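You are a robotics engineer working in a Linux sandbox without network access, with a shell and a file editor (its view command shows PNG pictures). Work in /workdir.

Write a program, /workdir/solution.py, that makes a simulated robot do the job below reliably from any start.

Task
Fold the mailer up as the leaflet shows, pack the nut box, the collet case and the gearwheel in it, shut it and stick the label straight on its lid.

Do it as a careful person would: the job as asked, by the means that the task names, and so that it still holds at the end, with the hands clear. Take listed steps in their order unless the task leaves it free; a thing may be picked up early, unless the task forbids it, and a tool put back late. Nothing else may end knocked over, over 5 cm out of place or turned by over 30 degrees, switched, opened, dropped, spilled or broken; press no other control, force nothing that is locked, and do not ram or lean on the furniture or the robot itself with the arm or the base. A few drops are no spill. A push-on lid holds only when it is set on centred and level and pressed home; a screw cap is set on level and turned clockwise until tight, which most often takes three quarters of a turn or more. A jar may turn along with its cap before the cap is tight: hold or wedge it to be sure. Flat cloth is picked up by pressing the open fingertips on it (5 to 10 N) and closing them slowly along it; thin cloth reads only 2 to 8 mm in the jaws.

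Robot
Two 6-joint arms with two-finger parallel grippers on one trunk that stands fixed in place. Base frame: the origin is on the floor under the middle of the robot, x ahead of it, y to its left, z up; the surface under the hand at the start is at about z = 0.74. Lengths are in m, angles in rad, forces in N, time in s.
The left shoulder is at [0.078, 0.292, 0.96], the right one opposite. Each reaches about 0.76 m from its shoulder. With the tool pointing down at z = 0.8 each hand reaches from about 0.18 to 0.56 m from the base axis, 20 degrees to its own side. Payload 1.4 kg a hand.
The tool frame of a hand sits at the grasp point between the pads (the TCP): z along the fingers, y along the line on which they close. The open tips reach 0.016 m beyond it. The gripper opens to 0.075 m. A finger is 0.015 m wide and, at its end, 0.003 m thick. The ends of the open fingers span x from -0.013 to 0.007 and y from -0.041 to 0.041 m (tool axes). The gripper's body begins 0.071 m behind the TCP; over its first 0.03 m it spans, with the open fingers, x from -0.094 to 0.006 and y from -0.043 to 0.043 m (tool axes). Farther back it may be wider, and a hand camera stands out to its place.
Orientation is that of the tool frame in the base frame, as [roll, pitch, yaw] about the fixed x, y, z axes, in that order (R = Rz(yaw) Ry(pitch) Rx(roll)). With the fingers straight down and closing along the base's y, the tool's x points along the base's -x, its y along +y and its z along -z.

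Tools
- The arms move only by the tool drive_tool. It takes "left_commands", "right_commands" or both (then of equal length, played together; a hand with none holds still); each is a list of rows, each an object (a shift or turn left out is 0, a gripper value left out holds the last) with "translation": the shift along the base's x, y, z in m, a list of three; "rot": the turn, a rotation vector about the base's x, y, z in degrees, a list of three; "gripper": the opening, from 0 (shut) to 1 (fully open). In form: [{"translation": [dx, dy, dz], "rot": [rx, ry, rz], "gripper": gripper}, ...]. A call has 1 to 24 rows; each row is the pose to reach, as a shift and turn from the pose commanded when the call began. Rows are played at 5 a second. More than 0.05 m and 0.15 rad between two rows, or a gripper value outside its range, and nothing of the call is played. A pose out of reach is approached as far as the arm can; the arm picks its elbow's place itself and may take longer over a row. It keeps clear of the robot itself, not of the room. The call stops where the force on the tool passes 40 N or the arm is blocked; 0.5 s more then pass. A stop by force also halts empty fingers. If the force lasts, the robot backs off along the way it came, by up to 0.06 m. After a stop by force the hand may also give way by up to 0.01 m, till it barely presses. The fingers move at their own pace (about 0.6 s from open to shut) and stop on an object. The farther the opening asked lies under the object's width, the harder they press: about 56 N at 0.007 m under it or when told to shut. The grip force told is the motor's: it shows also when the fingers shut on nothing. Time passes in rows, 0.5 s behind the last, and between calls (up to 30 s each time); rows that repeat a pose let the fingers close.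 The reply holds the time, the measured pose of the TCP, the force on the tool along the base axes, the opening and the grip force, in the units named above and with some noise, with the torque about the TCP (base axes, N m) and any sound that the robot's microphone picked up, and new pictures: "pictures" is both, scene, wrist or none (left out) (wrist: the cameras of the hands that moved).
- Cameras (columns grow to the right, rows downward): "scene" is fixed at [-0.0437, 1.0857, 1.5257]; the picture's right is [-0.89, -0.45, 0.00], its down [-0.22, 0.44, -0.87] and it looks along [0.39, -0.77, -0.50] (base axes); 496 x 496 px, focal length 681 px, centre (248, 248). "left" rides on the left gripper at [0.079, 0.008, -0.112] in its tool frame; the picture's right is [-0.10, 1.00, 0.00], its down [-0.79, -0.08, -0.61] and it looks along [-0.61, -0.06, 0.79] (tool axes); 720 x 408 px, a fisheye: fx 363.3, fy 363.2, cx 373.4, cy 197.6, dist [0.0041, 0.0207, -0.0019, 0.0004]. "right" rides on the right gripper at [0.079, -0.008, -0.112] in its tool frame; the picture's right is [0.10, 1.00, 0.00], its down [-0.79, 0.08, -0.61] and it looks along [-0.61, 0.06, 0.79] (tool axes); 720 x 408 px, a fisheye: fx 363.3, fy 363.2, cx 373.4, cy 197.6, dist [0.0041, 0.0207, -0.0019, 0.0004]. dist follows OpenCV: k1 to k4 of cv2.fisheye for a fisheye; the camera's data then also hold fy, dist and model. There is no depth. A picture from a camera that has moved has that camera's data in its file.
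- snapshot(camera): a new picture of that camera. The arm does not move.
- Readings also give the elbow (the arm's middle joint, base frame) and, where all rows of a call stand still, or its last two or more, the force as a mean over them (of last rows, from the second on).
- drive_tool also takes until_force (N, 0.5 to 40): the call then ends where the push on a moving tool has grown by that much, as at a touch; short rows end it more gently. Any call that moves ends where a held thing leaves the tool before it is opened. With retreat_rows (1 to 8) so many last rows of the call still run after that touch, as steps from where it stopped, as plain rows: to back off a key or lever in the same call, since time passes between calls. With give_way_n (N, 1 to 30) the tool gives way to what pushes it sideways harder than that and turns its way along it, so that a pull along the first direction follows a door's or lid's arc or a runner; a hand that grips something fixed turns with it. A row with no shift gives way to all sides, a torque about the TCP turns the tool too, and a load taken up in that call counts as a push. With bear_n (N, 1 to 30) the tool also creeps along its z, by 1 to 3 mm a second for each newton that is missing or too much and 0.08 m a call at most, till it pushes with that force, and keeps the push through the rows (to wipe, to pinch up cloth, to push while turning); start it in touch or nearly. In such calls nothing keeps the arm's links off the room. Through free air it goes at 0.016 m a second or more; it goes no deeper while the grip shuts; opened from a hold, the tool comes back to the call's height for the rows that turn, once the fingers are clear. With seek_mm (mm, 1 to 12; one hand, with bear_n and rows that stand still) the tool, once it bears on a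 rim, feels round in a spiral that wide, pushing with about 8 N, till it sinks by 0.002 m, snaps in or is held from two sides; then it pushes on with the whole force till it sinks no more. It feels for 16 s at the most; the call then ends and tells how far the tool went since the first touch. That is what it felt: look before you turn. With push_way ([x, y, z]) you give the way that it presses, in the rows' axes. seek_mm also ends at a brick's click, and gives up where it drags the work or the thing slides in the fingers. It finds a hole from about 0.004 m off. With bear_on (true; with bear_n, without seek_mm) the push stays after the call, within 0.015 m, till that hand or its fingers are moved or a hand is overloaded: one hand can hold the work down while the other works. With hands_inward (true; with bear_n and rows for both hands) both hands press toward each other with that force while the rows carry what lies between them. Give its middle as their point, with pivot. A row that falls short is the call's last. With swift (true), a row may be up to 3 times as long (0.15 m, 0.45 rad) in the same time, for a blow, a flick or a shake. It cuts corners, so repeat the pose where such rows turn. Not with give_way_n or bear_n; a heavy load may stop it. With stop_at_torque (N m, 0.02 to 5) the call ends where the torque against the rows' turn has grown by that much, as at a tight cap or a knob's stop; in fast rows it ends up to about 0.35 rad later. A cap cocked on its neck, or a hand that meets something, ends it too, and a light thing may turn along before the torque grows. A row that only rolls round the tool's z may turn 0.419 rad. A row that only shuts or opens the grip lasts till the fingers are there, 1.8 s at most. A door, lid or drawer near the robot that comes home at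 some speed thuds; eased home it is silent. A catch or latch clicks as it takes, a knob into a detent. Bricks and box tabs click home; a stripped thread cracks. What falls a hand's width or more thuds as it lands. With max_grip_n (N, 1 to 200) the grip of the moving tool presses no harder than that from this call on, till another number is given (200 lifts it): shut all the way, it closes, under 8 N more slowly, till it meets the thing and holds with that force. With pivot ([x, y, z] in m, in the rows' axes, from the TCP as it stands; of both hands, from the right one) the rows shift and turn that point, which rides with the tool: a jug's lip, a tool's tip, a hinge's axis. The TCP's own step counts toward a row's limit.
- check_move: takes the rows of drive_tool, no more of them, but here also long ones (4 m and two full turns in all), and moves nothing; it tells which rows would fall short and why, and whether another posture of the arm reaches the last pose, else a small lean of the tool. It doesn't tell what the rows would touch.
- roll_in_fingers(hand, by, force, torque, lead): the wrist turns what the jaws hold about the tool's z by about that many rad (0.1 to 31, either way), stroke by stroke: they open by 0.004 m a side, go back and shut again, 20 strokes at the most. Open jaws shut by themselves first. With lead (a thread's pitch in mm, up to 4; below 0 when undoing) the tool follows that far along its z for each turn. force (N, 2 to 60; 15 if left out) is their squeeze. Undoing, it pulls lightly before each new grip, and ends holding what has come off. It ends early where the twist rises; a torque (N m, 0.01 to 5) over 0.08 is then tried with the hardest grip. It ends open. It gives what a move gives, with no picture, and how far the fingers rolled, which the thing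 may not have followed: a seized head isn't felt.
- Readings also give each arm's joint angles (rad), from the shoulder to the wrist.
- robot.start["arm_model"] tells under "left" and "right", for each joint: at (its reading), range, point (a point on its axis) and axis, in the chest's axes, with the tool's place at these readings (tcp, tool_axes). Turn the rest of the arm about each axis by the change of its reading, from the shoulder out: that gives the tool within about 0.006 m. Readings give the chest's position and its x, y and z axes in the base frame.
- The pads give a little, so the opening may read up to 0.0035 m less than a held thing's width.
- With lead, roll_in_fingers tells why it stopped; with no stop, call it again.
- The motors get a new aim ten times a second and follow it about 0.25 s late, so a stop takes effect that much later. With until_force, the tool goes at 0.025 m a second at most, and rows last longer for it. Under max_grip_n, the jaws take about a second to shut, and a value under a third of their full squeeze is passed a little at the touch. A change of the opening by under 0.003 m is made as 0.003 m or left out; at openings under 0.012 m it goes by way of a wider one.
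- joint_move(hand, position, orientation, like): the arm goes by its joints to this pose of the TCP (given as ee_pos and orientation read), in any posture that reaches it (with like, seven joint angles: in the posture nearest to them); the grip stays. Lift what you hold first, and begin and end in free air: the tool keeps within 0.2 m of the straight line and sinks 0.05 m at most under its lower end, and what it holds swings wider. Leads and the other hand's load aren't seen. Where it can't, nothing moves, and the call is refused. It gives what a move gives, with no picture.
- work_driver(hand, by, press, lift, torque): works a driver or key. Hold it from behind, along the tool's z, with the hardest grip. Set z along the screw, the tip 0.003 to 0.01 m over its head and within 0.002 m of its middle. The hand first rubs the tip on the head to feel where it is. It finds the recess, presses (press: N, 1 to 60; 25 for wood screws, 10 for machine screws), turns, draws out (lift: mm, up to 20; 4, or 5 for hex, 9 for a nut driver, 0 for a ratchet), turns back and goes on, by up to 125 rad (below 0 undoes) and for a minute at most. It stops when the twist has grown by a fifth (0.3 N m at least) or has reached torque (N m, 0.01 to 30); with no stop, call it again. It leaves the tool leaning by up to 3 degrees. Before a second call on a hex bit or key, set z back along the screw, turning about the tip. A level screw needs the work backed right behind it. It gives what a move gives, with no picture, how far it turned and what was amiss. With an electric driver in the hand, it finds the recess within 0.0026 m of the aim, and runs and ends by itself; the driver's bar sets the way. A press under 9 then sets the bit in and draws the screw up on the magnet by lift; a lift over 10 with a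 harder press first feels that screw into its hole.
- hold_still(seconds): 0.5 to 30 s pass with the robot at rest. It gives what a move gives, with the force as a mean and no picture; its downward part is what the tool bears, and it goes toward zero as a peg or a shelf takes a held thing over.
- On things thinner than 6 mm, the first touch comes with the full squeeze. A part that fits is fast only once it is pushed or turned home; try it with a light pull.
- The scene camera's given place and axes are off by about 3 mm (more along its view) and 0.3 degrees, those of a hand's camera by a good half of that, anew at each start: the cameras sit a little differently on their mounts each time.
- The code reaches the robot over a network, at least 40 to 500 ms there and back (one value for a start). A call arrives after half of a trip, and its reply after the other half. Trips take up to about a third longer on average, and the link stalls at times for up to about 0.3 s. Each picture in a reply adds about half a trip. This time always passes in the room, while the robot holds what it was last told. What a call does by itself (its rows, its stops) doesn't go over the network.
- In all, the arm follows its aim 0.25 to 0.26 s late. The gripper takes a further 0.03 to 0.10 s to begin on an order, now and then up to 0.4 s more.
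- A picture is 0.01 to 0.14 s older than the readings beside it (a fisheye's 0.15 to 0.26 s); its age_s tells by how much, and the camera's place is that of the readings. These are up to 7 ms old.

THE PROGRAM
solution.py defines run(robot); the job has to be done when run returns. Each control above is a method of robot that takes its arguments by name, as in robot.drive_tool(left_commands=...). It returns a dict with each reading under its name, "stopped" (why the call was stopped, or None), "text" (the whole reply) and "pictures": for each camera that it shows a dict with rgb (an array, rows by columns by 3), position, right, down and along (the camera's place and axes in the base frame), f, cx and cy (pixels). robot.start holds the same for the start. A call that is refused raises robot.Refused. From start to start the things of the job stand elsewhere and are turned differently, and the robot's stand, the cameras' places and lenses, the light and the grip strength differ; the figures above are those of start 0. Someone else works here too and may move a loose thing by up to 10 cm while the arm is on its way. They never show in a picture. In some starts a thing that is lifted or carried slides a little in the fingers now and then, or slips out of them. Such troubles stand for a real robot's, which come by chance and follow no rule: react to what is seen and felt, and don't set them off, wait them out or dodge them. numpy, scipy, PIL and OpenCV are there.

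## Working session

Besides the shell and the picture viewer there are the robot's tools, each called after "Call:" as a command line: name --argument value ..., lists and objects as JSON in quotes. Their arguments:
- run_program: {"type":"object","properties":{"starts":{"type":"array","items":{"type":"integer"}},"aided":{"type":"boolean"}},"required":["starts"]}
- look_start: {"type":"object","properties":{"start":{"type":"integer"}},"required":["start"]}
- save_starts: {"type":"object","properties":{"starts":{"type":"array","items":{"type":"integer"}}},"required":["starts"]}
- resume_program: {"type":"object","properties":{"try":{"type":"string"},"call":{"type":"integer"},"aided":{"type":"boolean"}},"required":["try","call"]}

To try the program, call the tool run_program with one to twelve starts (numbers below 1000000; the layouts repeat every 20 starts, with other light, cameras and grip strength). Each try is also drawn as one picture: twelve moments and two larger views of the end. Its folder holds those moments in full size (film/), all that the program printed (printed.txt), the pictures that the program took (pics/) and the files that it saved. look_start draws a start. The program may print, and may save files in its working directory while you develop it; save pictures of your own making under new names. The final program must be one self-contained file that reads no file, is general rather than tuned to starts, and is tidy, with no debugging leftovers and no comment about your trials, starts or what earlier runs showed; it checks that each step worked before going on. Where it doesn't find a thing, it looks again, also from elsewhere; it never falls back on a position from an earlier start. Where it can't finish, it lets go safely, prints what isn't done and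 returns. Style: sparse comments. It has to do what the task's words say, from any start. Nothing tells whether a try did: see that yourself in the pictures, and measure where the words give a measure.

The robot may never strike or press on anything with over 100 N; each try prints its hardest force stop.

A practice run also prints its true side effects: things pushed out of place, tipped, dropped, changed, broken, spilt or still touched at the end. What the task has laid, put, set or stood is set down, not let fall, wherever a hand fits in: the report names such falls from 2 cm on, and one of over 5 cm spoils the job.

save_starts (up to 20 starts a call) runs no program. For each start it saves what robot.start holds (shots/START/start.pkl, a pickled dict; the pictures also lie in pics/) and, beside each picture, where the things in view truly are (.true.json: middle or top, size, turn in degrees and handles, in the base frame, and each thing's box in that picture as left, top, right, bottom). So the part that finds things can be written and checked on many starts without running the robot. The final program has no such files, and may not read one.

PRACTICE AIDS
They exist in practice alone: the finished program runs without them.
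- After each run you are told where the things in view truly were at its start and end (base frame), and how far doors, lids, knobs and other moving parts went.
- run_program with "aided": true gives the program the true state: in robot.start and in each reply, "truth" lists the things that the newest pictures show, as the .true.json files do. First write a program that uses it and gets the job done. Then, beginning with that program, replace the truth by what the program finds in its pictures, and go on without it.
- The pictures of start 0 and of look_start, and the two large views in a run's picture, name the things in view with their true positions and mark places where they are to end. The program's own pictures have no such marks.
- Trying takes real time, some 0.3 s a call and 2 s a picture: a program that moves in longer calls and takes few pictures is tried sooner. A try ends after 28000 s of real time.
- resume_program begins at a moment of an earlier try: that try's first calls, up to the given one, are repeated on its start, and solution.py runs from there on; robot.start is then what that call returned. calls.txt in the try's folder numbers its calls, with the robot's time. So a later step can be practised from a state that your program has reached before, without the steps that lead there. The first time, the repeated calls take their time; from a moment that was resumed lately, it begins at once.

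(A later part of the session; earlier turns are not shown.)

```bash
cd /workdir/sol; cat p4.py
```

```text
# ---------------------------------------------------------------- the job

SIZES = {'gearwheel': (39, 39), 'nut box': (56, 36), 'collet case': (60, 38)}
BERTHS = {'nut box': (26, 0), 'collet case': (-25, 0), 'gearwheel': (22, 17)}
LID_TOP = 68
LABEL_GRIP = np.array([-29, -19, 0])
SLIDE_POINTS = [(x, 128, 0) for x in (-85, -68, 68, 85)] + [(x, 218, 0) for x in (-30, 30)]


def room_map():
    """Distance from the flat blank and from the patches where the left hand comes down beside it."""
    taken = PANEL_MAP >= 0
    taken[300 - 50:300 + 5, 300:300 + 245] = taken[300 - 105:300 + 105, 300:300 + 150] = True
    return cv2.distanceTransform(np.uint8(~taken), cv2.DIST_L2, 5)


ROOM = room_map()


def jaws(name, yaw):
    """The width of an item between the fingers, and the opening with which they come down."""
    width = SIZES[name][yaw % 180 == 0]
    return width, min(width + 24, 75)


def side_folds(name, outer, rolled):
    """A side's three hinges when its outer wall is raised and the inner one is rolled over by these angles."""
    top = np.interp(rolled, [0, 50, 120, 150, 180], [0, 4, 25, 50, 90])
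    return {name + ' outer': outer, name + ' top': top, name + ' inner': rolled - top}


class Job(Hands):
    def __init__(self, robot):
        super().__init__(robot)
        self.start, self.packed, self.label = robot.start, [], 'on the dispenser'
        self.width = self.nudges = self.attempt = 0
        self.taken_at, self.last_put, self.shut = None, None, False

    def steps(self):
        """Each step as (what it is, test that it is done, action, most actions)."""
        at_least = lambda hinge, angle: lambda: self.folds[hinge] >= angle and self.eye.doubt_of(hinge) < 10
        yield 'finding the things', self.knows_bench, self.survey, 3
        yield 'clearing the bench for the blank', lambda: not self.in_the_way(), self.clear_bench, 7
        yield 'raising the front wall', at_least('front', 70), self.raise_front, 10
        yield 'raising the back wall', at_least('back', 70), self.raise_back, 10
        for arm in (self.right, self.left):
            for wall in ('back', 'front'):
                ear = f'{arm.name} {wall} ear'
                yield f'folding the {ear} in', at_least(ear, 68), partial(self.fold_ear, arm, wall), 5
            yield (f'folding the {arm.name} side', lambda: arm.name + ' outer' in self.latched,
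                   partial(self.fold_side, arm), 18)
        for name in BERTHS:
            yield f'packing the {name}', lambda: name in self.packed, partial(self.pack, name), 8
        yield 'folding the flap', at_least('flap', 57), self.fold_flap, 4
        for arm in self.arms:
            yield f'folding the {arm.name} wing', at_least(arm.name + ' wing', 80), partial(self.fold_wing, arm), 4
        yield 'shutting the lid', lambda: self.shut, self.shut_lid, 4
        yield 'sticking the label on', lambda: self.label == 'stuck', self.stick_label, 5
        yield 'pressing the lid home', lambda: self.shut, self.shut_lid, 3

    def achieve(self, done, action, most):
        self.failures = 0
        for attempt in range(most):
            self.attempt = attempt
            if done():
                return True
            try:
                action()
            except Trouble:
                self.failures += 1
                if not self.start_afresh():
                    return False
        return done()

    def start_afresh(self):
        """Draw back and see how the mailer stands, with more and more doubt about what was believed."""
        self.put_back()
        self.back_off()
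        for doubt in (1, 2, 4):
            self.eye.unsettle(10 * doubt, 5 * doubt, 4 * doubt)
            seen = False
            for arm in [self.left] if self.label == 'in the hand' else [self.right, self.left]:
                try:
                    self.stand_by(arm.other)
                    if self.bench is not None:
                        self.look(arm, first=1)
                    seen = True
                except Trouble:
                    self.back_off()
            if seen:
                return True
        return False

    # Finding things and making room

    def knows_bench(self):
        return self.bench is not None and len(self.loose) + len(self.packed) == len(ITEMS)

    def note_things(self, view):
        if view.arm is self.right:
            found = find_thing(view, 'label', TABLE + LABEL_HEIGHT, lambda p: -400 < p[1] - self.frame[1, 3] < -80)
            if found is not None:
                self.bench = on_table(*found[:2, 3])
        for name in ITEMS:
            found = None if name in self.packed else find_thing(view, name, TABLE, partial(self.may_lie, name))
            if found is not None:
                self.loose[name] = found

    def may_lie(self, name, point):
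        """On the free bench; the pale collets in their case are not the gearwheel."""
        case = self.loose.get('collet case') if name == 'gearwheel' else None
        return (150 < point[0] < 640 and -100 < point[1] - self.frame[1, 3] < 750
                and (self.bench is None or clearance(point[None], self.fixtures(-8))[0] > 0)
                and (case is None or math.dist(case[:2, 3], point[:2]) > 30))

    def survey(self):
        """Find the blank, the items and the label, and learn from the pictures how the arms truly stand."""
        for arm in (self.right, self.left):
            view = self.snap(arm)
            if arm.opening > 70:
                self.eye.check_mount(view)
            if self.see(view, flat=True):
                self.note_things(view)
        for arm in (self.right, self.left):
            self.stand_by(arm.other)
            for x, y, z, yaw, pitch in ((-60, 150, 220, -10, 10), (-30, 120, 150, 70, 15), (-70, 40, 110, 20, 15)):
                centre = np.clip(self.frame[:2, 3], (340, -200), (440, 100))
                G = pose([*centre + (x, arm.side * y), TABLE + z], pitched(-arm.side * yaw, pitch))
                if self.tightness(arm, [G], 0, self.blocks()) <= 0:
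                    self.travel(arm, G, hold=2)
                    view = self.snap(arm)
                    if self.see(view, flat=True):
                        self.note_things(view)
        self.stand_by(self.left)
        for y in (-200, -320, -100):
            if self.bench is None:
                self.travel(self.right, pose([320, self.frame[1, 3] + y, 1000], pitched(0, 25)), hold=2)
                self.note_things(self.snap(self.right))
        self.stand_by(self.right)
        for name in ITEMS:
            if name not in self.loose:
                self.find_item(name)

    def find_item(self, name):
        """Look where it was last seen, then all over the left half of the bench."""
        last = self.loose.pop(name, None)
        spots = [] if last is None else [(last[:3, 3], 220)]
        spots += [([x, self.frame[1, 3] + y, TABLE], 330) for x in (300, 420) for y in (280, 460, 130)]
        spots += [(self.frame[:3, 3], 260)]
        for point, distance in spots:
            for view in islice(self.views_of(self.left, point, distance), 1):
                self.note_things(view)
            if name in self.loose:
                return self.loose[name]
        return None

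    def spot(self, stage):
        """Where the mailer has to stand, between the robot's body, the wall, the dispenser and the leaflet."""
        x, y = self.bench[:2, 3]
        ahead, aside = {'front': ((346, 370, 388, 438), (222, 222, 222, 212)),
                        'back': ((304, 304, 315, 360), (227, 227, 235, 235)),
                        'right': ((358, 372, 380, 380), (305, 265, 245, 235)),
                        'left': ((356, 370, 375, 380), (138, 156, 215, 235)),
                        'lid': ((376, 383, 383, 383), (165, 210, 220, 235))}[stage]
        depths = 460, 510, 560, 610
        return on_table(np.interp(x, depths, ahead), y + np.interp(x, depths, aside))

    def room_for(self, name, T):
        """How far an item at this pose stays from everywhere the blank is going to be."""
        stops = [self.frame] + [self.spot(stage) for stage in ('front', 'back', 'right', 'left')]
        frames = [between(a, b, u) for a, b in zip(stops, stops[1:]) for u in np.linspace(0, 1, 6)]
        P = np.vstack([apply(inv(frame) @ T, SHAPES[name]) for frame in frames])
        return ROOM[tuple(np.clip(P[:, :2] + 300, 0, 599).astype(int).T)].min()

    def in_the_way(self):
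        return sorted((name for name, T in self.loose.items() if self.room_for(name, T) < 12),
                      key=lambda name: -self.loose[name][1, 3])

    def clear_bench(self):
        name = self.in_the_way()[0]
        self.stand_by(self.right)
        if self.find_item(name) is not None:
            self.park(name)

    def grasp_pose(self, T, yaw, pitch):
        R = pitched(heading(T) + yaw, pitch)
        tip = T[:3, 3] + rz(heading(T) + yaw) @ [7 * sin(pitch), 0, 2 + 7 * sin(abs(pitch))]
        return pose(tip - R @ TIP, R)

    def can_grasp(self, name, T, yaw, pitch):
        G = self.grasp_pose(T, yaw, pitch)
        return self.tightness(self.left, [G, back(G, 0, 45)], jaws(name, yaw)[1], self.blocks(6, ('table', name))) <= 0

    def grasps(self, name, T, pitches, yaws=(0, 180)):
        """The turns and pitches with which the left hand can take an item at this pose."""
        yaws = sorted(range(0, 360, 20) if name == 'gearwheel' else yaws, key=lambda a: -cos(heading(T) + a + 55))
        return ((yaw, pitch) for pitch in pitches for yaw in yaws if self.can_grasp(name, T, yaw, pitch))

    def pick(self, name, yaw, pitch):
        arm, T = self.left, self.loose[name]
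        self.travel(arm, back(self.grasp_pose(T, yaw, pitch), 0, 45), jaws(name, yaw)[1], hold=2, max_grip_n=20)
        again = find_thing(self.snap(arm), name, TABLE, partial(self.may_lie, name), shade=0.32)
        if again is None:
            raise Trouble(f'the {name} is no longer there')
        again = min(again, again @ pose(ZERO, rz(180)), key=lambda found: gap(found, T)[1])
        if max(gap(again, T)) > 15:
            raise Trouble(f'the {name} has been moved')
        G = self.grasp_pose(again, yaw, pitch)
        self.go(arm, [back(G, 0, 25), G], hold=2, step=8)
        self.go(arm, opening=0, hold=6)
        self.width = jaws(name, yaw)[0]
        self.check_grip(name)
        self.taken_at = G
        self.go(arm, back(G, 0, 35), step=12)
        self.check_grip(name)

    def check_grip(self, name):
        if not (14 if name == 'gearwheel' else self.width - 7) < self.left.opening < self.width + 4:
            raise Trouble(f'the {name} is not in the fingers')

    def set_down(self, G):
        arm = self.left
        self.travel(arm, back(G, 0, 35), None, step=20)
        self.go(arm, G, hold=2, step=8)
        self.go(arm, opening=max(arm.opening, self.width) + 16, hold=3)
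        self.taken_at = None
        self.go(arm, back(G, 0, 50))

    def put_back(self):
        """An item that is still in the fingers goes back to where it came from."""
        arm, G, self.taken_at = self.left, self.taken_at, None
        if G is not None and arm.opening > 12:
            with suppress(Trouble):
                self.go(arm, back(arm.goal, 0, max(0, TABLE + 110 - arm.goal[2, 3])), [ZERO], step=12)
                self.set_down(G)

    def park(self, name):
        """Put an item on the nearest free spot, turned so that it can be packed from there."""
        T = self.loose[name]
        x, y = self.bench[:2, 3]
        spots = [on_table(a, b, turn) for a in np.arange(max(x + BENCH_EDGE + 50, 250), x - 75, 25)
                 for b in np.arange(y + 440, y + 730, 20) for turn in (-70, -40)]
        others = [other[:3, 3] for key, other in self.loose.items() if key != name]
        spots = [S for S in spots if cdist([S[:3, 3]], others or [ZERO]).min() > 75
                 and (self.latched or self.room_for(name, S) > 25)]
        spots.sort(key=lambda S: gap(S, T)[0])
        pitches = 15, 0, 30, -15
        yaw, pitch = next(chain(self.grasps(name, T, pitches), self.grasps(name, T, pitches, (90, 270)), [(None, 0)]))
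        turn = 0 if yaw is None or name == 'gearwheel' else yaw % 180
        target = next((S for S in spots if self.can_grasp(name, S, 0, 35) and self.can_grasp(name, S, turn, pitch)), None)
        if target is None or yaw is None:
            raise Trouble(f'there is no room to move the {name}')
        self.pick(name, yaw, pitch)
        self.set_down(self.grasp_pose(target, turn, pitch))
        self.loose[name] = target
        self.find_item(name)

    # Moving the mailer

    def bring_to(self, stage):
        spot = self.spot(stage)
        low, high = (-8, -10, -5), (8, 12, 5)
        if stage == 'front' and self.failures % 3 < 2:
            low, high = ((-4, -45, -12), (60, 45, 12)) if spot[0, 3] < 410 else ((-4, -30, -5), (15, 15, 12))
        for slack, wide in zip((1.3, 1, 1, 1.3, 2), (9, 13, 16, 11, 14)):
            off = offset(spot, self.frame) / slack
            if (low < off).all() and (off < high).all():
                return
            self.release()
            if self.folds['front'] < 55:
                arm = self.slide(spot @ pose([6, 0, 0]), wide)
            else:
                arm = self.left if self.folds['right inner'] > 15 and not self.latched else self.right
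                self.stand_by(arm.other)
                self.hold_front(arm, spot)
                self.release()
            self.look(arm)
        raise Trouble('the mailer cannot be brought to its place')

    def way_round(self, spot):
        """A stop on the way to this spot that keeps the flat blank off the dispenser and the leaflet."""
        outline, fixtures = np.vstack(OUTLINES), self.fixtures(10) + self.fixtures(32, DISPENSER)

        def via(shift):
            return pose([*shift, 0]) @ between(self.frame, spot, 0.4)

        def cost(shift):
            frames = [between(via(shift), end, u) for end in (self.frame, spot) for u in np.linspace(0, 0.9, 7)]
            rubs = [min(clearance(apply(frame, outline), fixtures).min(), 0) for frame in frames]
            return np.square(rubs).sum() + np.square(shift).sum() / 30

        return via(min(((x, y) for x in (0, -15, -30) for y in range(-36, 37, 12)), key=cost))

    def slide(self, spot, wide):
        """Take the flat blank lightly between the fingertips of both hands and slide it."""
        def G(arm, frame, point, out=0, up=0):
            pitch = np.interp(apply(frame, point)[0], [280, 520], [0, 26])
            edge = Edge(self, arm, (point[0], 0), arm.side * 90, abs(point[1]), pitch)
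            return frame @ inv(self.frame) @ edge.at(0, 10, 56, 0, out, up + level[arm])

        def both(stations, squeeze, down, **options):
            line = stations[-1][0][:3, :3] @ (points[self.right] - points[self.left])
            self.body.move({arm: ([G(arm, frame, points[arm], *rest) for frame, *rest in stations],
                                  arm.side * squeeze * line / np.linalg.norm(line) - down * UP, None)
< truncated lines 307-570 >
...e with the open fingers, stand it up and roll the inner wall down."""
        name, s = arm.name, arm.side
        least = 5 if self.latched else 0  # leans the wrist away from the one that holds the other side

        def station(outer, rolled, roll=None, opening=None):
            T = unfold(pose(), side_folds(name, outer, rolled))
            inside, outside = apply(T[name + ' inner'], [8, s * 197, 0]), apply(T[name + ' outer'], [8, s * 131, 0])
            _, y, z = inside - [*outside[:2], min(outside[2], inside[2])]
            roll, opening = roll or max(math.degrees(math.atan2(z, abs(y))), least), opening or math.hypot(y, z)
            return self.place(arm, inside + 3 * abs(cos(outer + rolled)) * UP, rx(-s * roll) @ pitched(0, 33),
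                              [-3, -s * opening / 2, 16]), opening

        G = station(outer, rolled, 37, 72)[0]
        self.travel(arm, back(G, 45, 20), 72, hold=0, max_grip_n=14)
        self.go(arm, back(G, 12), hold=1)
        for stations, force in (([(outer, rolled, 37, 72), (outer + 5, rolled + 2)], (0, 0, -0.5)),
                                ([(70, rolled), (90, rolled)], (0, -s * 1.2, -0.5)),
                                ([(90, 130)], (0, -s * 0.7, -1)), ([(90, 150)], (0, 0, -0.5))):
            poses, openings = zip(*(station(*values) for values in stations))
            self.go(arm, [arm.goal, *poses], force, [arm.opening, *openings], hold=2, step=5, turn=5)
            if np.linalg.norm(self.lag(arm)) > 18 or arm.opening > openings[-1] + 9:
                raise Trouble('the inner wall does not go down')

    def latch(self, arm):
        """Press the ridge with the gripper's rail, the wall just enclosed by the fingers, till its tab clicks home."""
        s, clicks = arm.side, self.body.clicks
        G = lambda z, y=82, pitch=42: self.place(arm, [-24, s * y, z], pitched(0, pitch), RAIL)
        self.go(arm, self.place(arm, [4, s * 76, 40], pitched(0, 38), [4, 0, 16]), ZERO, 30, hold=1)
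        self.go(arm, G(79, 80), hold=1, step=6)
        self.go(arm, G(71), -4 * UP, 21, step=1, hold=1)
        if arm.opening > 30:
            raise Trouble('the wall is not between the fingers')
        for opening in (9.9, 9 if self.failures % 2 == 0 else 11):
            self.go(arm, G(70), (2, 0, -13), 18, hold=4, max_grip_n=200)
            self.go(arm, opening=opening, hold=5)
            for force in (22, 25, 28, 31):
                if self.body.clicks == clicks and arm.load < 31:
                    self.go(arm, G(70), (force / 5, 0, -force), hold=4)
                    self.go(arm, [G(70, pitch=46), G(70)], hold=2, turn=0.7)  # rocking frees the pads' friction
            if self.body.clicks > clicks:
                self.latched += [f'{arm.name} {part}' for part in ('outer', 'top', 'inner')]
                for hinge in ('front', 'back', arm.name + ' front ear', arm.name + ' back ear'):
                    self.eye.expect(hinge, 89, 1.5)
                self.go(arm, opening=15, hold=5)
                break
        self.go(arm, G(76), ZERO, hold=3)
        self.go(arm, opening=30, hold=3, max_grip_n=20)
        self.go(arm, [G(100), back(G(110), 40)])
        if self.body.clicks == clicks:
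            raise Trouble('the tab does not click home')

    # Packing, shutting and labelling

    def pack(self, name):
        """Put the item in, or make sure that it is in. One that was let go in the box may be hidden there."""
        self.release()
        self.bring_to('lid')
        self.stand_by(self.right)
        inside = (self.last_put == name or self.failures) and self.is_seen_inside(name)
        T = None if inside else self.find_item(name)
        if inside or (self.last_put == name if T is None else self.is_inside(T[:3, 3])):
            self.packed.append(name)
            self.loose.pop(name, None)
        elif T is None:
            raise Trouble(f'the {name} is not to be seen')
        elif (grasp := next(self.grasps(name, T, [35]), None)) is None:
            self.park(name)
        else:
            self.pick(name, *grasp)
            self.put_in(name)

    def put_in(self, name):
        arm, (y, floor) = self.left, BERTHS[name]
        G = lambda x, z: self.tip_at(arm, x, y, z, 0, 35, y / 5)
        self.travel(arm, self.tip_at(arm, -25, 150, 125, 0, 35), None, hold=0, step=25)
        self.go(arm, [G(-10, 110), G(2, 85)], step=25)
        self.check_grip(name)
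        self.go(arm, [G(8, 60), G(8, floor + 14), G(8, floor + 4)], hold=2, step=12)
        self.check_grip(name)
        if self.lag(arm)[2] < -26:
            raise Trouble(f'the {name} does not go down')
        held = arm.opening
        self.go(arm, opening=held + 13, hold=3)
        if arm.opening < held + 4:
            raise Trouble('the fingers have no room to open')
        self.taken_at, self.last_put = None, name
        self.go(arm, [G(8, 60), G(2, 85), G(-10, 110)], step=25)
        self.look(arm)

    def is_seen_inside(self, name):
        views = self.views_of(self.left, apply(self.frame, [-25, 0, 10]), 260, SIDE_TURNS)
        return self.first_find(views, name, TABLE + CARD + BERTHS[name][1], self.is_inside) is not None

    def is_inside(self, point):
        return (np.abs(apply(inv(self.frame), point)[:2]) < (45, 70)).all()

    def fold_flap(self):
        """Crease the flap only so far that it still springs against the front wall: that keeps the lid shut."""
        self.bring_to('lid')
        arm, clamp = self.right, self.tip_at(self.left, 50, 61, 112, -90, 64)
        self.release()
        self.travel(self.left, back(clamp, 85), 50, hold=0, max_grip_n=24)
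        self.go(self.left, clamp, hold=2, step=15)
        self.pinch(self.left, 24)
        self.go(self.left, clamp, -8 * UP, hold=3)
        self.take_hold(self.left, (50, 61))

        def path(angle, gap=0):
            yaw = np.interp(angle, [0, 90], [5, 25])
            R = leaning(arm.side, yaw, yaw, np.interp(angle, [0, 60, 110, 150], [30, 26, 36, 52]))
            return self.touch(arm, 'flap', np.interp(angle, [0, 40, 90], [257.5, 263.5, 265.5]), 0, R,
                              {'flap': angle, 'lid': 1}, gap)

        start = self.folds['flap']
        self.expect(flap=(66, 20), lid=(2, 5), left_wing=(0, 5))
        self.fold_in(arm, path, start, 121, 1.8, 4, (0, 0, 40), (-80, -30, 0), braced=True)
        self.release()
        self.look(arm, 'flap', 'lid', first=1)

    def fold_wing(self, arm):
        wing, s = arm.name + ' wing', arm.side
        self.release()
        self.stand_by(arm)
        self.hold_front(arm.other, self.spot('lid'))
        self.look(arm, 'lid', wing)

        def path(angle, gap=0):
            toward = np.interp(angle, [0, 60, 100, 145], [88, 82, 65, 45])
            R = leaning(s, toward - np.interp(angle, [0, 80], [30, 75]), toward, np.interp(angle, [0, 70, 130], [48, 60, 66]))
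            folds = {wing: angle, 'lid': np.interp(angle, [0, 20, 90, 130], [self.folds['lid'], 4, 3, -2])}
            x, y = np.array([(0, 0), (5, -4), (2, 4)][self.attempt % 3]) + (np.interp(angle, [0, 60, 110], [163, 153, 148]), 109)
            return self.touch(arm, wing, x, s * y, R, folds, gap)

        start = self.folds[wing]
        self.eye.expect(wing, 92, 30)
        self.expect(lid=(1, 4))
        self.fold_in(arm, path, start, 155, 2.2, 6, (0, s * 60, 30), (-30, s * 60, 30))
        self.look(arm, wing)

    def shut_lid(self):
        self.release()
        if self.folds['lid'] < 20:
            self.bring_to('lid')
        self.stand_by(self.right)
        tucked = self.folds['lid'] > 64 and self.folds['flap'] > 85
        if tucked:
            self.travel(self.left, self.tip_at(self.left, -30, 0, 125, -28, 30), max_grip_n=20)
        else:
            self.tuck(self.left, self.right)
        self.expect(lid=(82, 20), flap=(90, 12))
        self.press_lid(self.left, -35, 0, 10, 6, -28)
        for stand in (1, 0):
            self.look(self.right, 'lid', first=stand)
        self.shut = self.folds['lid'] > 76

    def tuck(self, arm, guide):
        """One hand draws the lid down by its ridge while the other guides the flap behind the front wall."""
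        start, flap = self.folds['lid'], min(self.folds['flap'], 95)

        def ridge(lid, up=0):
            yaw = np.interp(lid, [10, 40], [35, 56])
            point = apply(unfold(pose(), {'back': 89, 'lid': lid})['lid'], [217, 18, 0]) + up * UP
            return self.place(arm, point, leaning(1, yaw, yaw, np.interp(lid, [0, 30, 50, 70], [66, 64, 62, 60])), [4, 0, -6])

        def nose(lid, angle, gap=0):
            R = leaning(-1, 62, 62, np.interp(lid + angle, [125, 165], [54, 60]))
            return self.touch(guide, 'flap', np.interp(lid, [50, 64], [261.5, 249.5]), -24, R, {'lid': lid, 'flap': angle}, gap)

        def firm(lid):
            """A lid that has been creased before is slack near its rest."""
            return np.clip((lid - start) / 22, np.clip(1 - start / 12, 0.2, 1), 1)

        self.expect(lid=(50, 25), flap=(80, 15))
        self.travel(arm, ridge(start, 35), hold=0, max_grip_n=20)
        self.go(arm, ridge(start, 15), hold=1)
        angles = [start] + [a for a in (3, 6, 10, 15, 20, 25, 30, 35, 40, 46) if a > start]
        pulls = [firm(a) * (3.1 - a / 55) * np.array([-sin(18), 0, -cos(18)]) for a in angles]
        self.go(arm, [ridge(a) for a in angles], pulls, step=4, hold=1)
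        self.folds['lid'] = 46
        G = nose(46, flap, 10)[0]
        self.travel(guide, self.shifted(G, -30, -50, 20), hold=0, max_grip_n=20)
        self.go(guide, G, hold=1)
        for stations in ([(46, a) for a in np.linspace(flap, 119, 6)], [(50, 118), (54, 116), (58, 114), (62, 112), (66, 111)]):
            poses, ways = zip(*(nose(*station) for station in stations))
            pushes = [(0.7 + (angle - flap) / 27) * way for (_, angle), way in zip(stations, ways)]
            pulls = [firm(lid) * np.array([-1.1, 0, -1.8]) for lid, _ in stations]
            self.body.move({arm: self.plan(arm, [ridge(lid) for lid, _ in stations], pulls),
                            guide: self.plan(guide, list(poses), pushes)}, step=3, hold=2)
        self.go(guide, self.shifted(guide.goal, -40, -50, 20), [ZERO])
        self.go(arm, [ridge(72), ridge(78)], -3 * UP, step=4, hold=1)
        self.go(arm, ridge(78, 15), [ZERO], hold=1)
        self.go(arm, self.tip_at(arm, -35, 0, 115, -28, 30))

    def press_lid(self, arm, x, y, force, seconds, yaw, stay=False):
        G = lambda z: self.tip_at(arm, x, y, LID_TOP + z, yaw, 30)
        self.go(arm, G(28))
        self.go(arm, G(0), -3 * UP, step=3, hold=1)
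        if not -9 < self.lag(arm)[2] < 11:
            raise Trouble('the lid is not felt at its height')
        self.go(arm, G(0), -force * UP, hold=3)
        self.body.wait(seconds)
        if not stay:
            self.go(arm, G(35), [ZERO])

    def find_label(self, arm, frame, height, name='label', turns=VIEW_TURNS):
        """The label's pose at this height over a frame, with its length pointing away from the robot."""
        point = apply(frame, height * UP)
        found = self.first_find(self.views_of(arm, point, 230, turns), name, point[2], lambda p: math.dist(p, point) < 120)
        return None if found is None else pose(found[:3, 3], rz((heading(found) + 90) % 180 - 90))

    def stick_label(self):
        self.release()
        if self.label == 'on the dispenser':
            self.peel_label(self.right)
        if self.label == 'in the hand':
            self.lay_label(self.right, self.left)
        self.smooth_label(self.left)

    def peel_label(self, arm):
        """Pinch the corner that stands out over the dispenser and draw the label off."""
        self.stand_by(arm.other)
        label = self.find_label(arm, self.bench, LABEL_HEIGHT)
        if label is None:
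            raise Trouble('the label is not to be seen')
        R = rz(65) @ ry(-72) @ rz(-90) @ DOWN
        grip = pose(LABEL_GRIP - R @ TIP, R)
        arm.contact = TIP
        self.travel(arm, back(label @ grip, 45), 30, max_grip_n=20)
        self.go(arm, label @ grip, hold=2, step=10)
        self.go(arm, opening=0, hold=5)
        self.label = 'in the hand'
        self.go(arm, [label @ pose(shift) @ grip for shift in ((-5, 0, 12), (-12, 0, 30), (-50, 0, 50))], step=4)

    def lay_label(self, arm, helper):
        """Hold the label over the lid, let the other hand press its free end down, then slip out from under it."""
        self.expect(lid=(90, 1.5))
        self.look(helper, first=1)
        R, mend = rz(64) @ ry(-74) @ rz(-90) @ DOWN, pose()
        G = lambda z, x=0, y=0: mend @ self.place(arm, LABEL_GRIP + [x + 1, y - 1, LID_TOP + z], R)
        self.travel(arm, G(70, 20, -60), None, hold=0, step=20)
        self.go(arm, G(55, 4, 2), hold=2, step=20)
        label = self.find_label(helper, self.frame, LID_TOP + 41, 'drooping label', SIDE_TURNS)
        if label is None:
            if self.find_label(arm, self.bench, LABEL_HEIGHT) is not None:
                self.label = 'on the dispenser'
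            raise Trouble('the label is not in the fingers')
        seen = offset(self.frame, label)
        x, y, turn = seen - np.clip(seen, (3, -5, -13), (8, 8, 3))  # how a well-held label looks as it droops and twists
        mend = self.frame @ inv(pose([x, y, 0], rz(turn))) @ inv(self.frame)
        self.go(arm, [G(35, 4, 2), G(20, 1.3, 0.7), G(8), G(4)], hold=1, step=3)
        self.travel(helper, self.tip_at(helper, 25, 10, LID_TOP + 45, -60, 30), hold=0)
        self.press_lid(helper, 25, 10, 7, 0.5, -60)
        self.press_lid(helper, -5, 12, 7, 0.5, -60, stay=True)
        self.go(arm, opening=12, hold=3)
        self.label = 'on the lid'
        self.go(arm, [G(10), G(10, -5, -40)], step=2)
        self.go(arm, G(60, -10, -80))
        self.go(helper, back(helper.goal, 0, 35), [ZERO])

    def smooth_label(self, arm):
        self.stand_by(arm.other)
        self.travel(arm, self.tip_at(arm, -32, -20, LID_TOP + 45, -45, 30), hold=0)
        for x, y in ((-32, -20), (-34, 14), (0, -15), (30, -18)):
            self.press_lid(arm, x, y, 7, 0.5, -45)
        self.expect(lid=(88, 6))
        self.look(arm, 'lid')
        label = self.find_label(arm, self.frame, LID_TOP)
        if label is None or gap(label, self.frame)[1] > 15:
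            raise Trouble('the label does not lie straight on the lid')
        self.label, self.shut = 'stuck', False

    def finish(self):
        self.back_off()
        for arm in self.arms:
            self.stand_by(arm)


def run(robot):
    job = Job(robot)
    try:
        for what, done, action, most in job.steps():
            if not job.achieve(done, action, most):
                print(f'Not done: {what}, and all that follows.')
                break
        else:
            print('The mailer is folded, packed, shut and labelled.')
        job.finish()
    except Trouble as trouble:
        print('Stopped:', trouble)
```

```bash
cd /workdir/sol; cat p3.py
```

```text
# ---------------------------------------------------------------- hands at the bench

ZERO = np.zeros(3)
RAIL = np.array([4, 0, -65.0])
CAMERA = np.array([79, 0, -112.0])
SHUT_FINGERS = np.array([(x, y, z) for z in range(16, -45, -2)
                         for x in np.linspace(np.interp(z, [-44, -20, 0, 16], [-75, -42, -22, -9]), 4, 7)
                         for y in np.interp(z, [-44, -20, 0, 16], [17, 10, 6, 3]) * np.array([1, -1])])
LABEL_HEIGHT = 66
# The bench as it lies round the dispenser: front edge, foot of the leaflet, and the blocks to keep clear of.
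BENCH_EDGE, LEAFLET = -320, np.array([-25, 365, 0])
DISPENSER = [(pose(), (-43, -30, 60), (45, 30, 68)), (pose(), (-12, -40, 0), (60, 40, 66)),
             (pose(), (60, -42, 0), (148, 42, 82))]
FIXTURES = DISPENSER + [(pose(), (180, -900, 0), (400, 900, 900)), (pose(), (-400, -900, 0), (180, -270, 110)),
                        (pose(LEAFLET, ry(27)), (0, 0, 0), (150, 420, 298))]
# Where the fingertips stand for a look at the mailer: x, y, z, inward yaw and pitch.
STANDS = [(-50, 130, 170, 0, 10), (-20, 170, 170, 65, 20), (-50, 200, 170, 0, 10), (-30, 60, 250, 0, 0),
          (-90, 150, 130, 35, 15)]
# Inward yaw and pitch for a look at a point; from the side, neither the front wall nor a droop foreshortens things.
VIEW_TURNS = [(0, 5), (45, 5), (0, 25), (90, 5), (0, -12), (45, 25), (45, -12), (-35, 10), (0, 40)]
SIDE_TURNS = [(90, 5), (90, 15), (75, 20), (90, 25), (75, 32), (45, 25), (0, 15), (0, 25)]


class Edge:
    """Poses that put a finger on the free edge of a panel, which leaves its hinge toward an azimuth."""

    def __init__(self, hands, arm, hinge, azimuth, length, pitch):
        self.hands, self.arm, self.hinge, self.axes = hands, arm, np.r_[hinge, 0], rz(azimuth)
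        self.length, self.turn = length, pitched(90 if azimuth < 0 else -90, pitch)
        self.offset = np.zeros(3)

    def way(self, angle):
        return self.axes @ [cos(angle), 0, sin(angle)]

    def at(self, angle, lean, opening, depth=0, out=0, up=0, inset=0):
        """Open jaws touch with the pad of the outer finger, shut ones with their back."""
        R = self.axes @ ry(lean) @ self.turn
        y = np.sign(self.way(0) @ R[:, 1]) * (opening / 2 if opening else -3 - 0.19 * depth)
        point = self.hinge + (self.length - inset) * self.way(angle) + out * self.way(0) + up * UP + self.offset
        return self.hands.place(self.arm, point, R, [4 - depth / 3, y, 16 - depth])

    def settle(self, way):
        """Take the place where the finger has come to rest as the true one along this way."""
        self.offset -= way * np.clip(way @ self.hands.lag(self.arm), -7, 7)

    def force(self, angle, push, lift=0):
        """A push toward the hinge, aimed at the holding hand so that the blank does not turn."""
        force = lift * self.way(angle + 90) - push * self.way(angle)
        ahead, aside, _ = (self.hands.held - self.hinge - self.length * self.way(angle)) @ self.axes
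        return force + self.axes[:, 1] * 0.45 * (self.way(0) @ force) * np.clip(aside / ahead, -0.5, 0.5)


class Hands:
    """Looking, moving and the basic handling of card. Points and forces are in the mailer's frame."""

    def __init__(self, robot):
        self.body = Body(robot)
        self.left, self.right = self.arms = self.body.arms
        self.eye = Tracker(self.arms)
        self.frame, self.folds = on_table(400, 0), self.eye.folds
        self.bench, self.loose, self.latched = None, {}, []
        self.holder = self.held = self.hold_pose = None
        self.failures = 0

    def place(self, arm, point, R, contact=TIP):
        arm.contact = np.array(contact, float)
        return self.frame @ pose(point - R @ arm.contact, R)

    def tip_at(self, arm, x, y, z, yaw, pitch, roll=0):
        """The lowest corner of the fingertips is at height z."""
        R = pitched(yaw, pitch, roll)
        return self.place(arm, [x, y, z + 9 * abs(R[2, 0]) + 2 * abs(R[2, 1])], R)

    def shifted(self, T, *shift):
        return pose(self.frame[:3, :3] @ shift) @ T

    def lag(self, arm):
        return arm.lag() @ self.frame[:3, :3]

    def plan(self, arm, path=None, force=None, opening=None):
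        path = [arm.goal] if path is None else path if isinstance(path, list) else [path]
        return path, force if force is None else np.array(force, float) @ self.frame[:3, :3].T, opening

    def go(self, arm, path=None, force=None, opening=None, **options):
        self.body.move({arm: self.plan(arm, path, force, opening)}, **options)

    def fixtures(self, margin, parts=FIXTURES):
        return [block(self.bench @ T, low, high, margin) for T, low, high in parts]

    def blocks(self, margin=15, without=()):
        found = [block(pose(), (-200, -470, 0), (TRUNK[0], 470, TRUNK[1]), margin / 2)]
        found += [block(pose(arm.points[0] * [1, 1, 0]), (-60, -60, 0), (60, 60, 1020), margin) for arm in self.arms]
        if 'table' not in without:
            found.append(block(pose(), (0, -900, 0), (1000, 900, TABLE), margin + 5))
        if self.bench is not None:
            found += self.fixtures(margin + 5)
        found += [block(T, SHAPES[name].min(0) * [1, 1, 0], SHAPES[name].max(0) * [1, 1, 0] + 17 * UP, margin)
                  for name, T in self.loose.items() if name not in without]
        if 'mailer' not in without:
            found += [block(T, [*PANELS[name][3].min(0), 0], [*PANELS[name][3].max(0), CARD], margin)
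                      for name, T in unfold(self.frame, self.folds).items()]
        return found

    def tightness(self, arm, poses, opening, blocks):
        """Positive where the arm lacks reach or room at one of these poses."""
        Q, miss = map(np.array, zip(*map(arm.posture, poses)))
        return max(self.body.intrusion(arm, Q, opening, blocks).max(), 3 * miss.max() - 3)

    def first_free(self, arm, poses, opening, blocks):
        return next((G for G in poses if self.tightness(arm, [G], opening, blocks) <= 0), None)

    def travel(self, arm, G, opening=0, hold=1, **options):
        """Go through free air; with no opening given, the grip stays."""
        self.body.get_in_step(arm)
        path, excess = self.body.route(arm, G, max(opening or 0, arm.opening), self.blocks())
        if excess > 16:
            raise Trouble(f'the {arm.name} hand has no free way')
        self.go(arm, path, [ZERO], opening, hold=hold, **options)

    def stand_by(self, arm):
        spots = (pose([x, self.frame[1, 3] + arm.side * y, 990], pitched(-arm.side * 15, 0))
                 for y in (270, 220, 330, 170) for x in (300, 260, 340))
        G = self.first_free(arm, spots, 0, self.blocks(25))
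        if G is not None and gap(G, arm.goal)[0] > 30:
            self.travel(arm, G, hold=0)

    def snap(self, arm):
        return View(arm, self.body.call('snapshot', camera=arm.name)['pictures'][arm.name])

    def see(self, view, flat=False):
        """Take in one picture of the mailer."""
        before = [arm.pose() for arm in self.arms]
        for hinge in self.latched:
            self.eye.expect(hinge, 90, 0.7)
        seen = self.eye.observe_flat(view) if flat else self.eye.observe(view, [h for h in HINGES if h not in self.latched])
        for arm, T in zip(self.arms, before):
            arm.goal = arm.pose() @ inv(T) @ arm.goal
        self.frame, self.folds = self.eye.frame, self.eye.folds
        return seen

    def expect(self, **folds):
        """Each hinge is given its likely angle after the next action, and the doubt about that."""
        for name, (angle, doubt) in folds.items():
            self.eye.expect(name.replace('_', ' '), angle, doubt)

    def look(self, arm, *hinges, first=0):
        """Look at the mailer, and again from elsewhere while it or one of these hinges stays in doubt."""
        self.eye.unsettle(*((2, 1, 1.5) if self.holder else (5, 2.5, 1.5)))
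        self.folds, seen = self.eye.folds, False
        for x, y, z, yaw, pitch in [STANDS[first]] + STANDS[:first] + STANDS[first + 1:]:
            tries = (self.tip_at(arm, x + dx, arm.side * y, z + dz, -arm.side * yaw, pitch)
                     for dx, dz in ((0, 0), (-30, 20), (30, 20), (0, 50)))
            G = self.first_free(arm, tries, 0, self.blocks())
            if G is None:
                continue
            self.travel(arm, G, hold=2)
            seen |= self.see(self.snap(arm))
            if seen and all(self.eye.doubt_of(hinge) < 3.5 for hinge in hinges):
                return
        if not seen:
            raise Trouble('the mailer cannot be made out')

    def views_of(self, arm, point, distance, turns=VIEW_TURNS):
        """Pictures with this point of the room well clear of the fingers, from one free pose after another."""
        offset = CAMERA + distance * np.array([-sin(19), 0, cos(19)])
        for yaw, pitch in turns:
            R = pitched(-arm.side * yaw, pitch)
            G = pose(point - R @ offset, R)
            if self.tightness(arm, [G], 0, self.blocks()) <= 0:
                self.travel(arm, G, hold=2)
                yield self.snap(arm)

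    def first_find(self, views, name, height, where):
        """The thing's pose from the first of up to three views that shows it, or None."""
        finds = (find_thing(view, name, height, where) for view in islice(views, 3))
        return next((T for T in finds if T is not None), None)

    def take_hold(self, arm, point):
        self.holder, self.held, self.hold_pose = arm, np.r_[point, 0], arm.goal

    def holds_at(self, arm, G):
        return self.holder is arm and gap(self.hold_pose, G)[0] < 9

    def release(self):
        arm, self.holder = self.holder, None
        if arm:
            arm.torque = ZERO
            self.go(arm, force=ZERO, hold=2)
            if arm.opening > 1.2:
                self.go(arm, opening=32, hold=3)
            self.go(arm, back(arm.goal, 45, 35))

    def back_off(self):
        """Let go of whatever is held and draw both hands into free air."""
        holder, self.holder = self.holder, None
        for arm in sorted(self.arms, key=lambda arm: arm is holder):
            arm.torque = ZERO
            opening = arm.opening + (12 if arm.opening > 16 else 32) if arm.opening > 1.2 else None
            engaged = arm is holder or 1.2 < arm.opening < 14
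            for way in ((45, 30), (0, 60), (30, 0), (0, 40)):
                near = self.body.intrusion(arm, arm.ik(arm.goal, arm.q)[0], arm.opening, self.blocks(10))[0] > 0
                if near or engaged:
                    with suppress(Trouble):
                        self.go(arm, None, [ZERO], opening, hold=3)
                        self.go(arm, back(arm.goal, *way), step=12)
                        engaged = False

    def press(self, arm, x, y, yaw, pitch, force=22, roll=0):
        """Hold the mailer down with the shut fingertips."""
        G = lambda z: self.tip_at(arm, x, y, z, yaw, pitch, roll)
        if self.holds_at(arm, G(3)):
            return
        self.release()
        self.travel(arm, back(G(32), 20), hold=0, max_grip_n=30)
        self.go(arm, G(10), hold=1)
        J = arm.jacobian(arm.q)[1][:3]
        give = np.linalg.norm(J @ (J[2] / STIFFNESS))
        force = min(force, 4000 / np.abs(J[2, 3:]).max(), 138 / give) * 0.93 ** min(self.failures, 4)
        self.go(arm, G(3), -4 * UP, step=1.5)
        self.go(arm, G(3), -force * UP, hold=5)
        self.take_hold(arm, (x, y))

    def pinch(self, arm, force):
        self.go(arm, opening=0, hold=5, max_grip_n=force)
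        if arm.opening < 1.2:
            raise Trouble(f'the {arm.name} hand has missed the card')

    def touch(self, arm, panel, x, y, R, folds, gap=0):
        """The shut fingers against a panel's outer face with their tip over (x, y); also the way they push."""
        T = unfold(pose(), {**self.folds, **folds})[panel]
        tip = apply(T, [x, y, 0])
        P = apply(inv(T), tip + (SHUT_FINGERS - TIP) @ R.T)
        cell = np.clip(P[:, :2] + 300.5, 0, 599).astype(int)
        deepest = P[PANEL_MAP[cell[:, 0], cell[:, 1]] == list(PANELS).index(panel), 2].max()
        return self.place(arm, tip - T[:3, 2] * (deepest + gap), R), T[:3, 2]

    def follow(self, arm, path, angles, push, most, extra=lambda a: 0, size=3, gain=0.15, within=6, tries=3, braced=False):
        """Push along an arc, a piece at a time and harder where the hand trails. path gives pose and direction."""
        for i in range(0, len(angles), size):
            piece = angles[i:i + size]
            for _ in range(tries):
                poses, ways = zip(*map(path, piece))
                forces = [push * way + extra(a) for a, way in zip(piece, ways)]
                plans = {arm: self.plan(arm, list(poses), forces)}
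                if braced:
                    counter = [(-min(force[0], 0), 0, arm.other.force[2]) for force in forces]
                    plans[arm.other] = self.plan(arm.other, [arm.other.goal] * len(piece), counter)
                self.body.move(plans, hold=1)
                lag, piece = self.lag(arm) @ ways[-1], piece[-1:]
                push = np.clip(push + gain * max(lag, -8), 0.5, most)
                if lag < within:
                    break
            if lag > 25:
                raise Trouble('a panel does not give way')

    def overfold(self, arm, path, angles):
        """Bend a wall far enough for its crease to stay."""
        self.follow(arm, path, angles, 4, 12, size=len(angles), gain=0.7, within=1, tries=5)
        self.body.wait(8)

    def pry(self, arm, hinge, azimuth, length, top, push, lift=1, pitch=1):
        """Lift a flat panel a little, by the friction of one pad on its edge."""
        edge, down = Edge(self, arm, hinge, azimuth, length, pitch), -4 * UP
        G = lambda angle, out=0, up=0: edge.at(angle, 10, 36, 0, out, up)
        self.travel(arm, G(0, 9, 35), 36, hold=0, max_grip_n=40)
        self.go(arm, G(0, 6, 6), hold=1)
        self.go(arm, G(0, 6), down, hold=1, step=1)
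        edge.settle(UP)
        for out, force in ((2, edge.force(0, 6) + 0.8 * down), (0, edge.force(0, push) + 0.6 * down)):
            self.go(arm, G(0, out), force, hold=4)
            edge.settle(edge.way(0))
        angles = [0, 1, 3, 6, *range(10, top - 2, 5), top]
        self.go(arm, [G(a) for a in angles], [edge.force(a, push * (1 - a / 200), lift + a / 35) for a in angles], hold=1)
        self.body.wait(2)
        self.go(arm, G(top), ZERO, hold=1)
        self.go(arm, [G(top * (1 - k / 8), 2 + 3 * k) for k in range(5)] + [G(top / 2, 20, 35)])

    def swing(self, arm, hinge, length, start, top, lean, push, deep, seconds):
        """Take a side panel by its free edge with the shut fingers and push it round."""
        edge, flat = Edge(self, arm, hinge, arm.side * 90, length, 21), start < 6
        depth = min(length * sin(start) + 1.5, deep)
        down, out, inward = -3 * UP * (depth < deep), 5 if flat else 10, 5 if flat else 3.5

        def G(angle, out=0, up=0):
            over = angle > 103 - lean(angle)
            return edge.at(angle, lean(angle), 0, 0 if over else depth, out, up, depth if over else 0)

        self.travel(arm, G(start, out + 6, 35), hold=0, max_grip_n=20)
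        self.go(arm, G(start, out, 5), hold=1)
        if depth < deep:
            self.go(arm, G(start, out), down, hold=1, step=1)
            edge.settle(UP)
        self.go(arm, [G(start, out - 1), G(start, 2)], edge.force(0, inward) + 0.6 * down, hold=2, step=1.5)
        if flat:
            edge.settle(edge.way(0))
        angles = [start, start + 2, start + 5, *np.arange(start + 10, top - 2, 5), top]
        self.follow(arm, lambda a: (G(a), edge.way(a + 90)), angles, push, 5.5, size=4, tries=2,
                    extra=lambda a: edge.force(a, np.interp(a, [min(start, 44), 45, 65], [inward, 2, 0])))
        self.body.wait(seconds)
        rest = 0.62 * top - 14
        self.go(arm, [G(a) for a in np.linspace(top, rest, 6)] + [G(rest, 10, 3), G(rest, 20, 50)], [ZERO])

    def fold_in(self, arm, path, start, top, push, most, come, leave, braced=False):
        """Push a flap of the lid round by its face, far enough to stay at a right angle."""
        G = path(start, 13)[0]
        self.travel(arm, self.shifted(G, *come), hold=0, max_grip_n=20)
        self.go(arm, G, hold=1)
        self.follow(arm, path, [start, *np.arange(start + 5, top - 5, 10), top], push, most, braced=braced)
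        self.body.wait(5)
        angles = np.linspace(top, top / 2, 6)
        self.go(arm, [path(a)[0] for a in angles[1:]] + [path(angles[-1] - 5, 8)[0]], [ZERO], step=20)
        self.go(arm, self.shifted(arm.goal, *leave))
```

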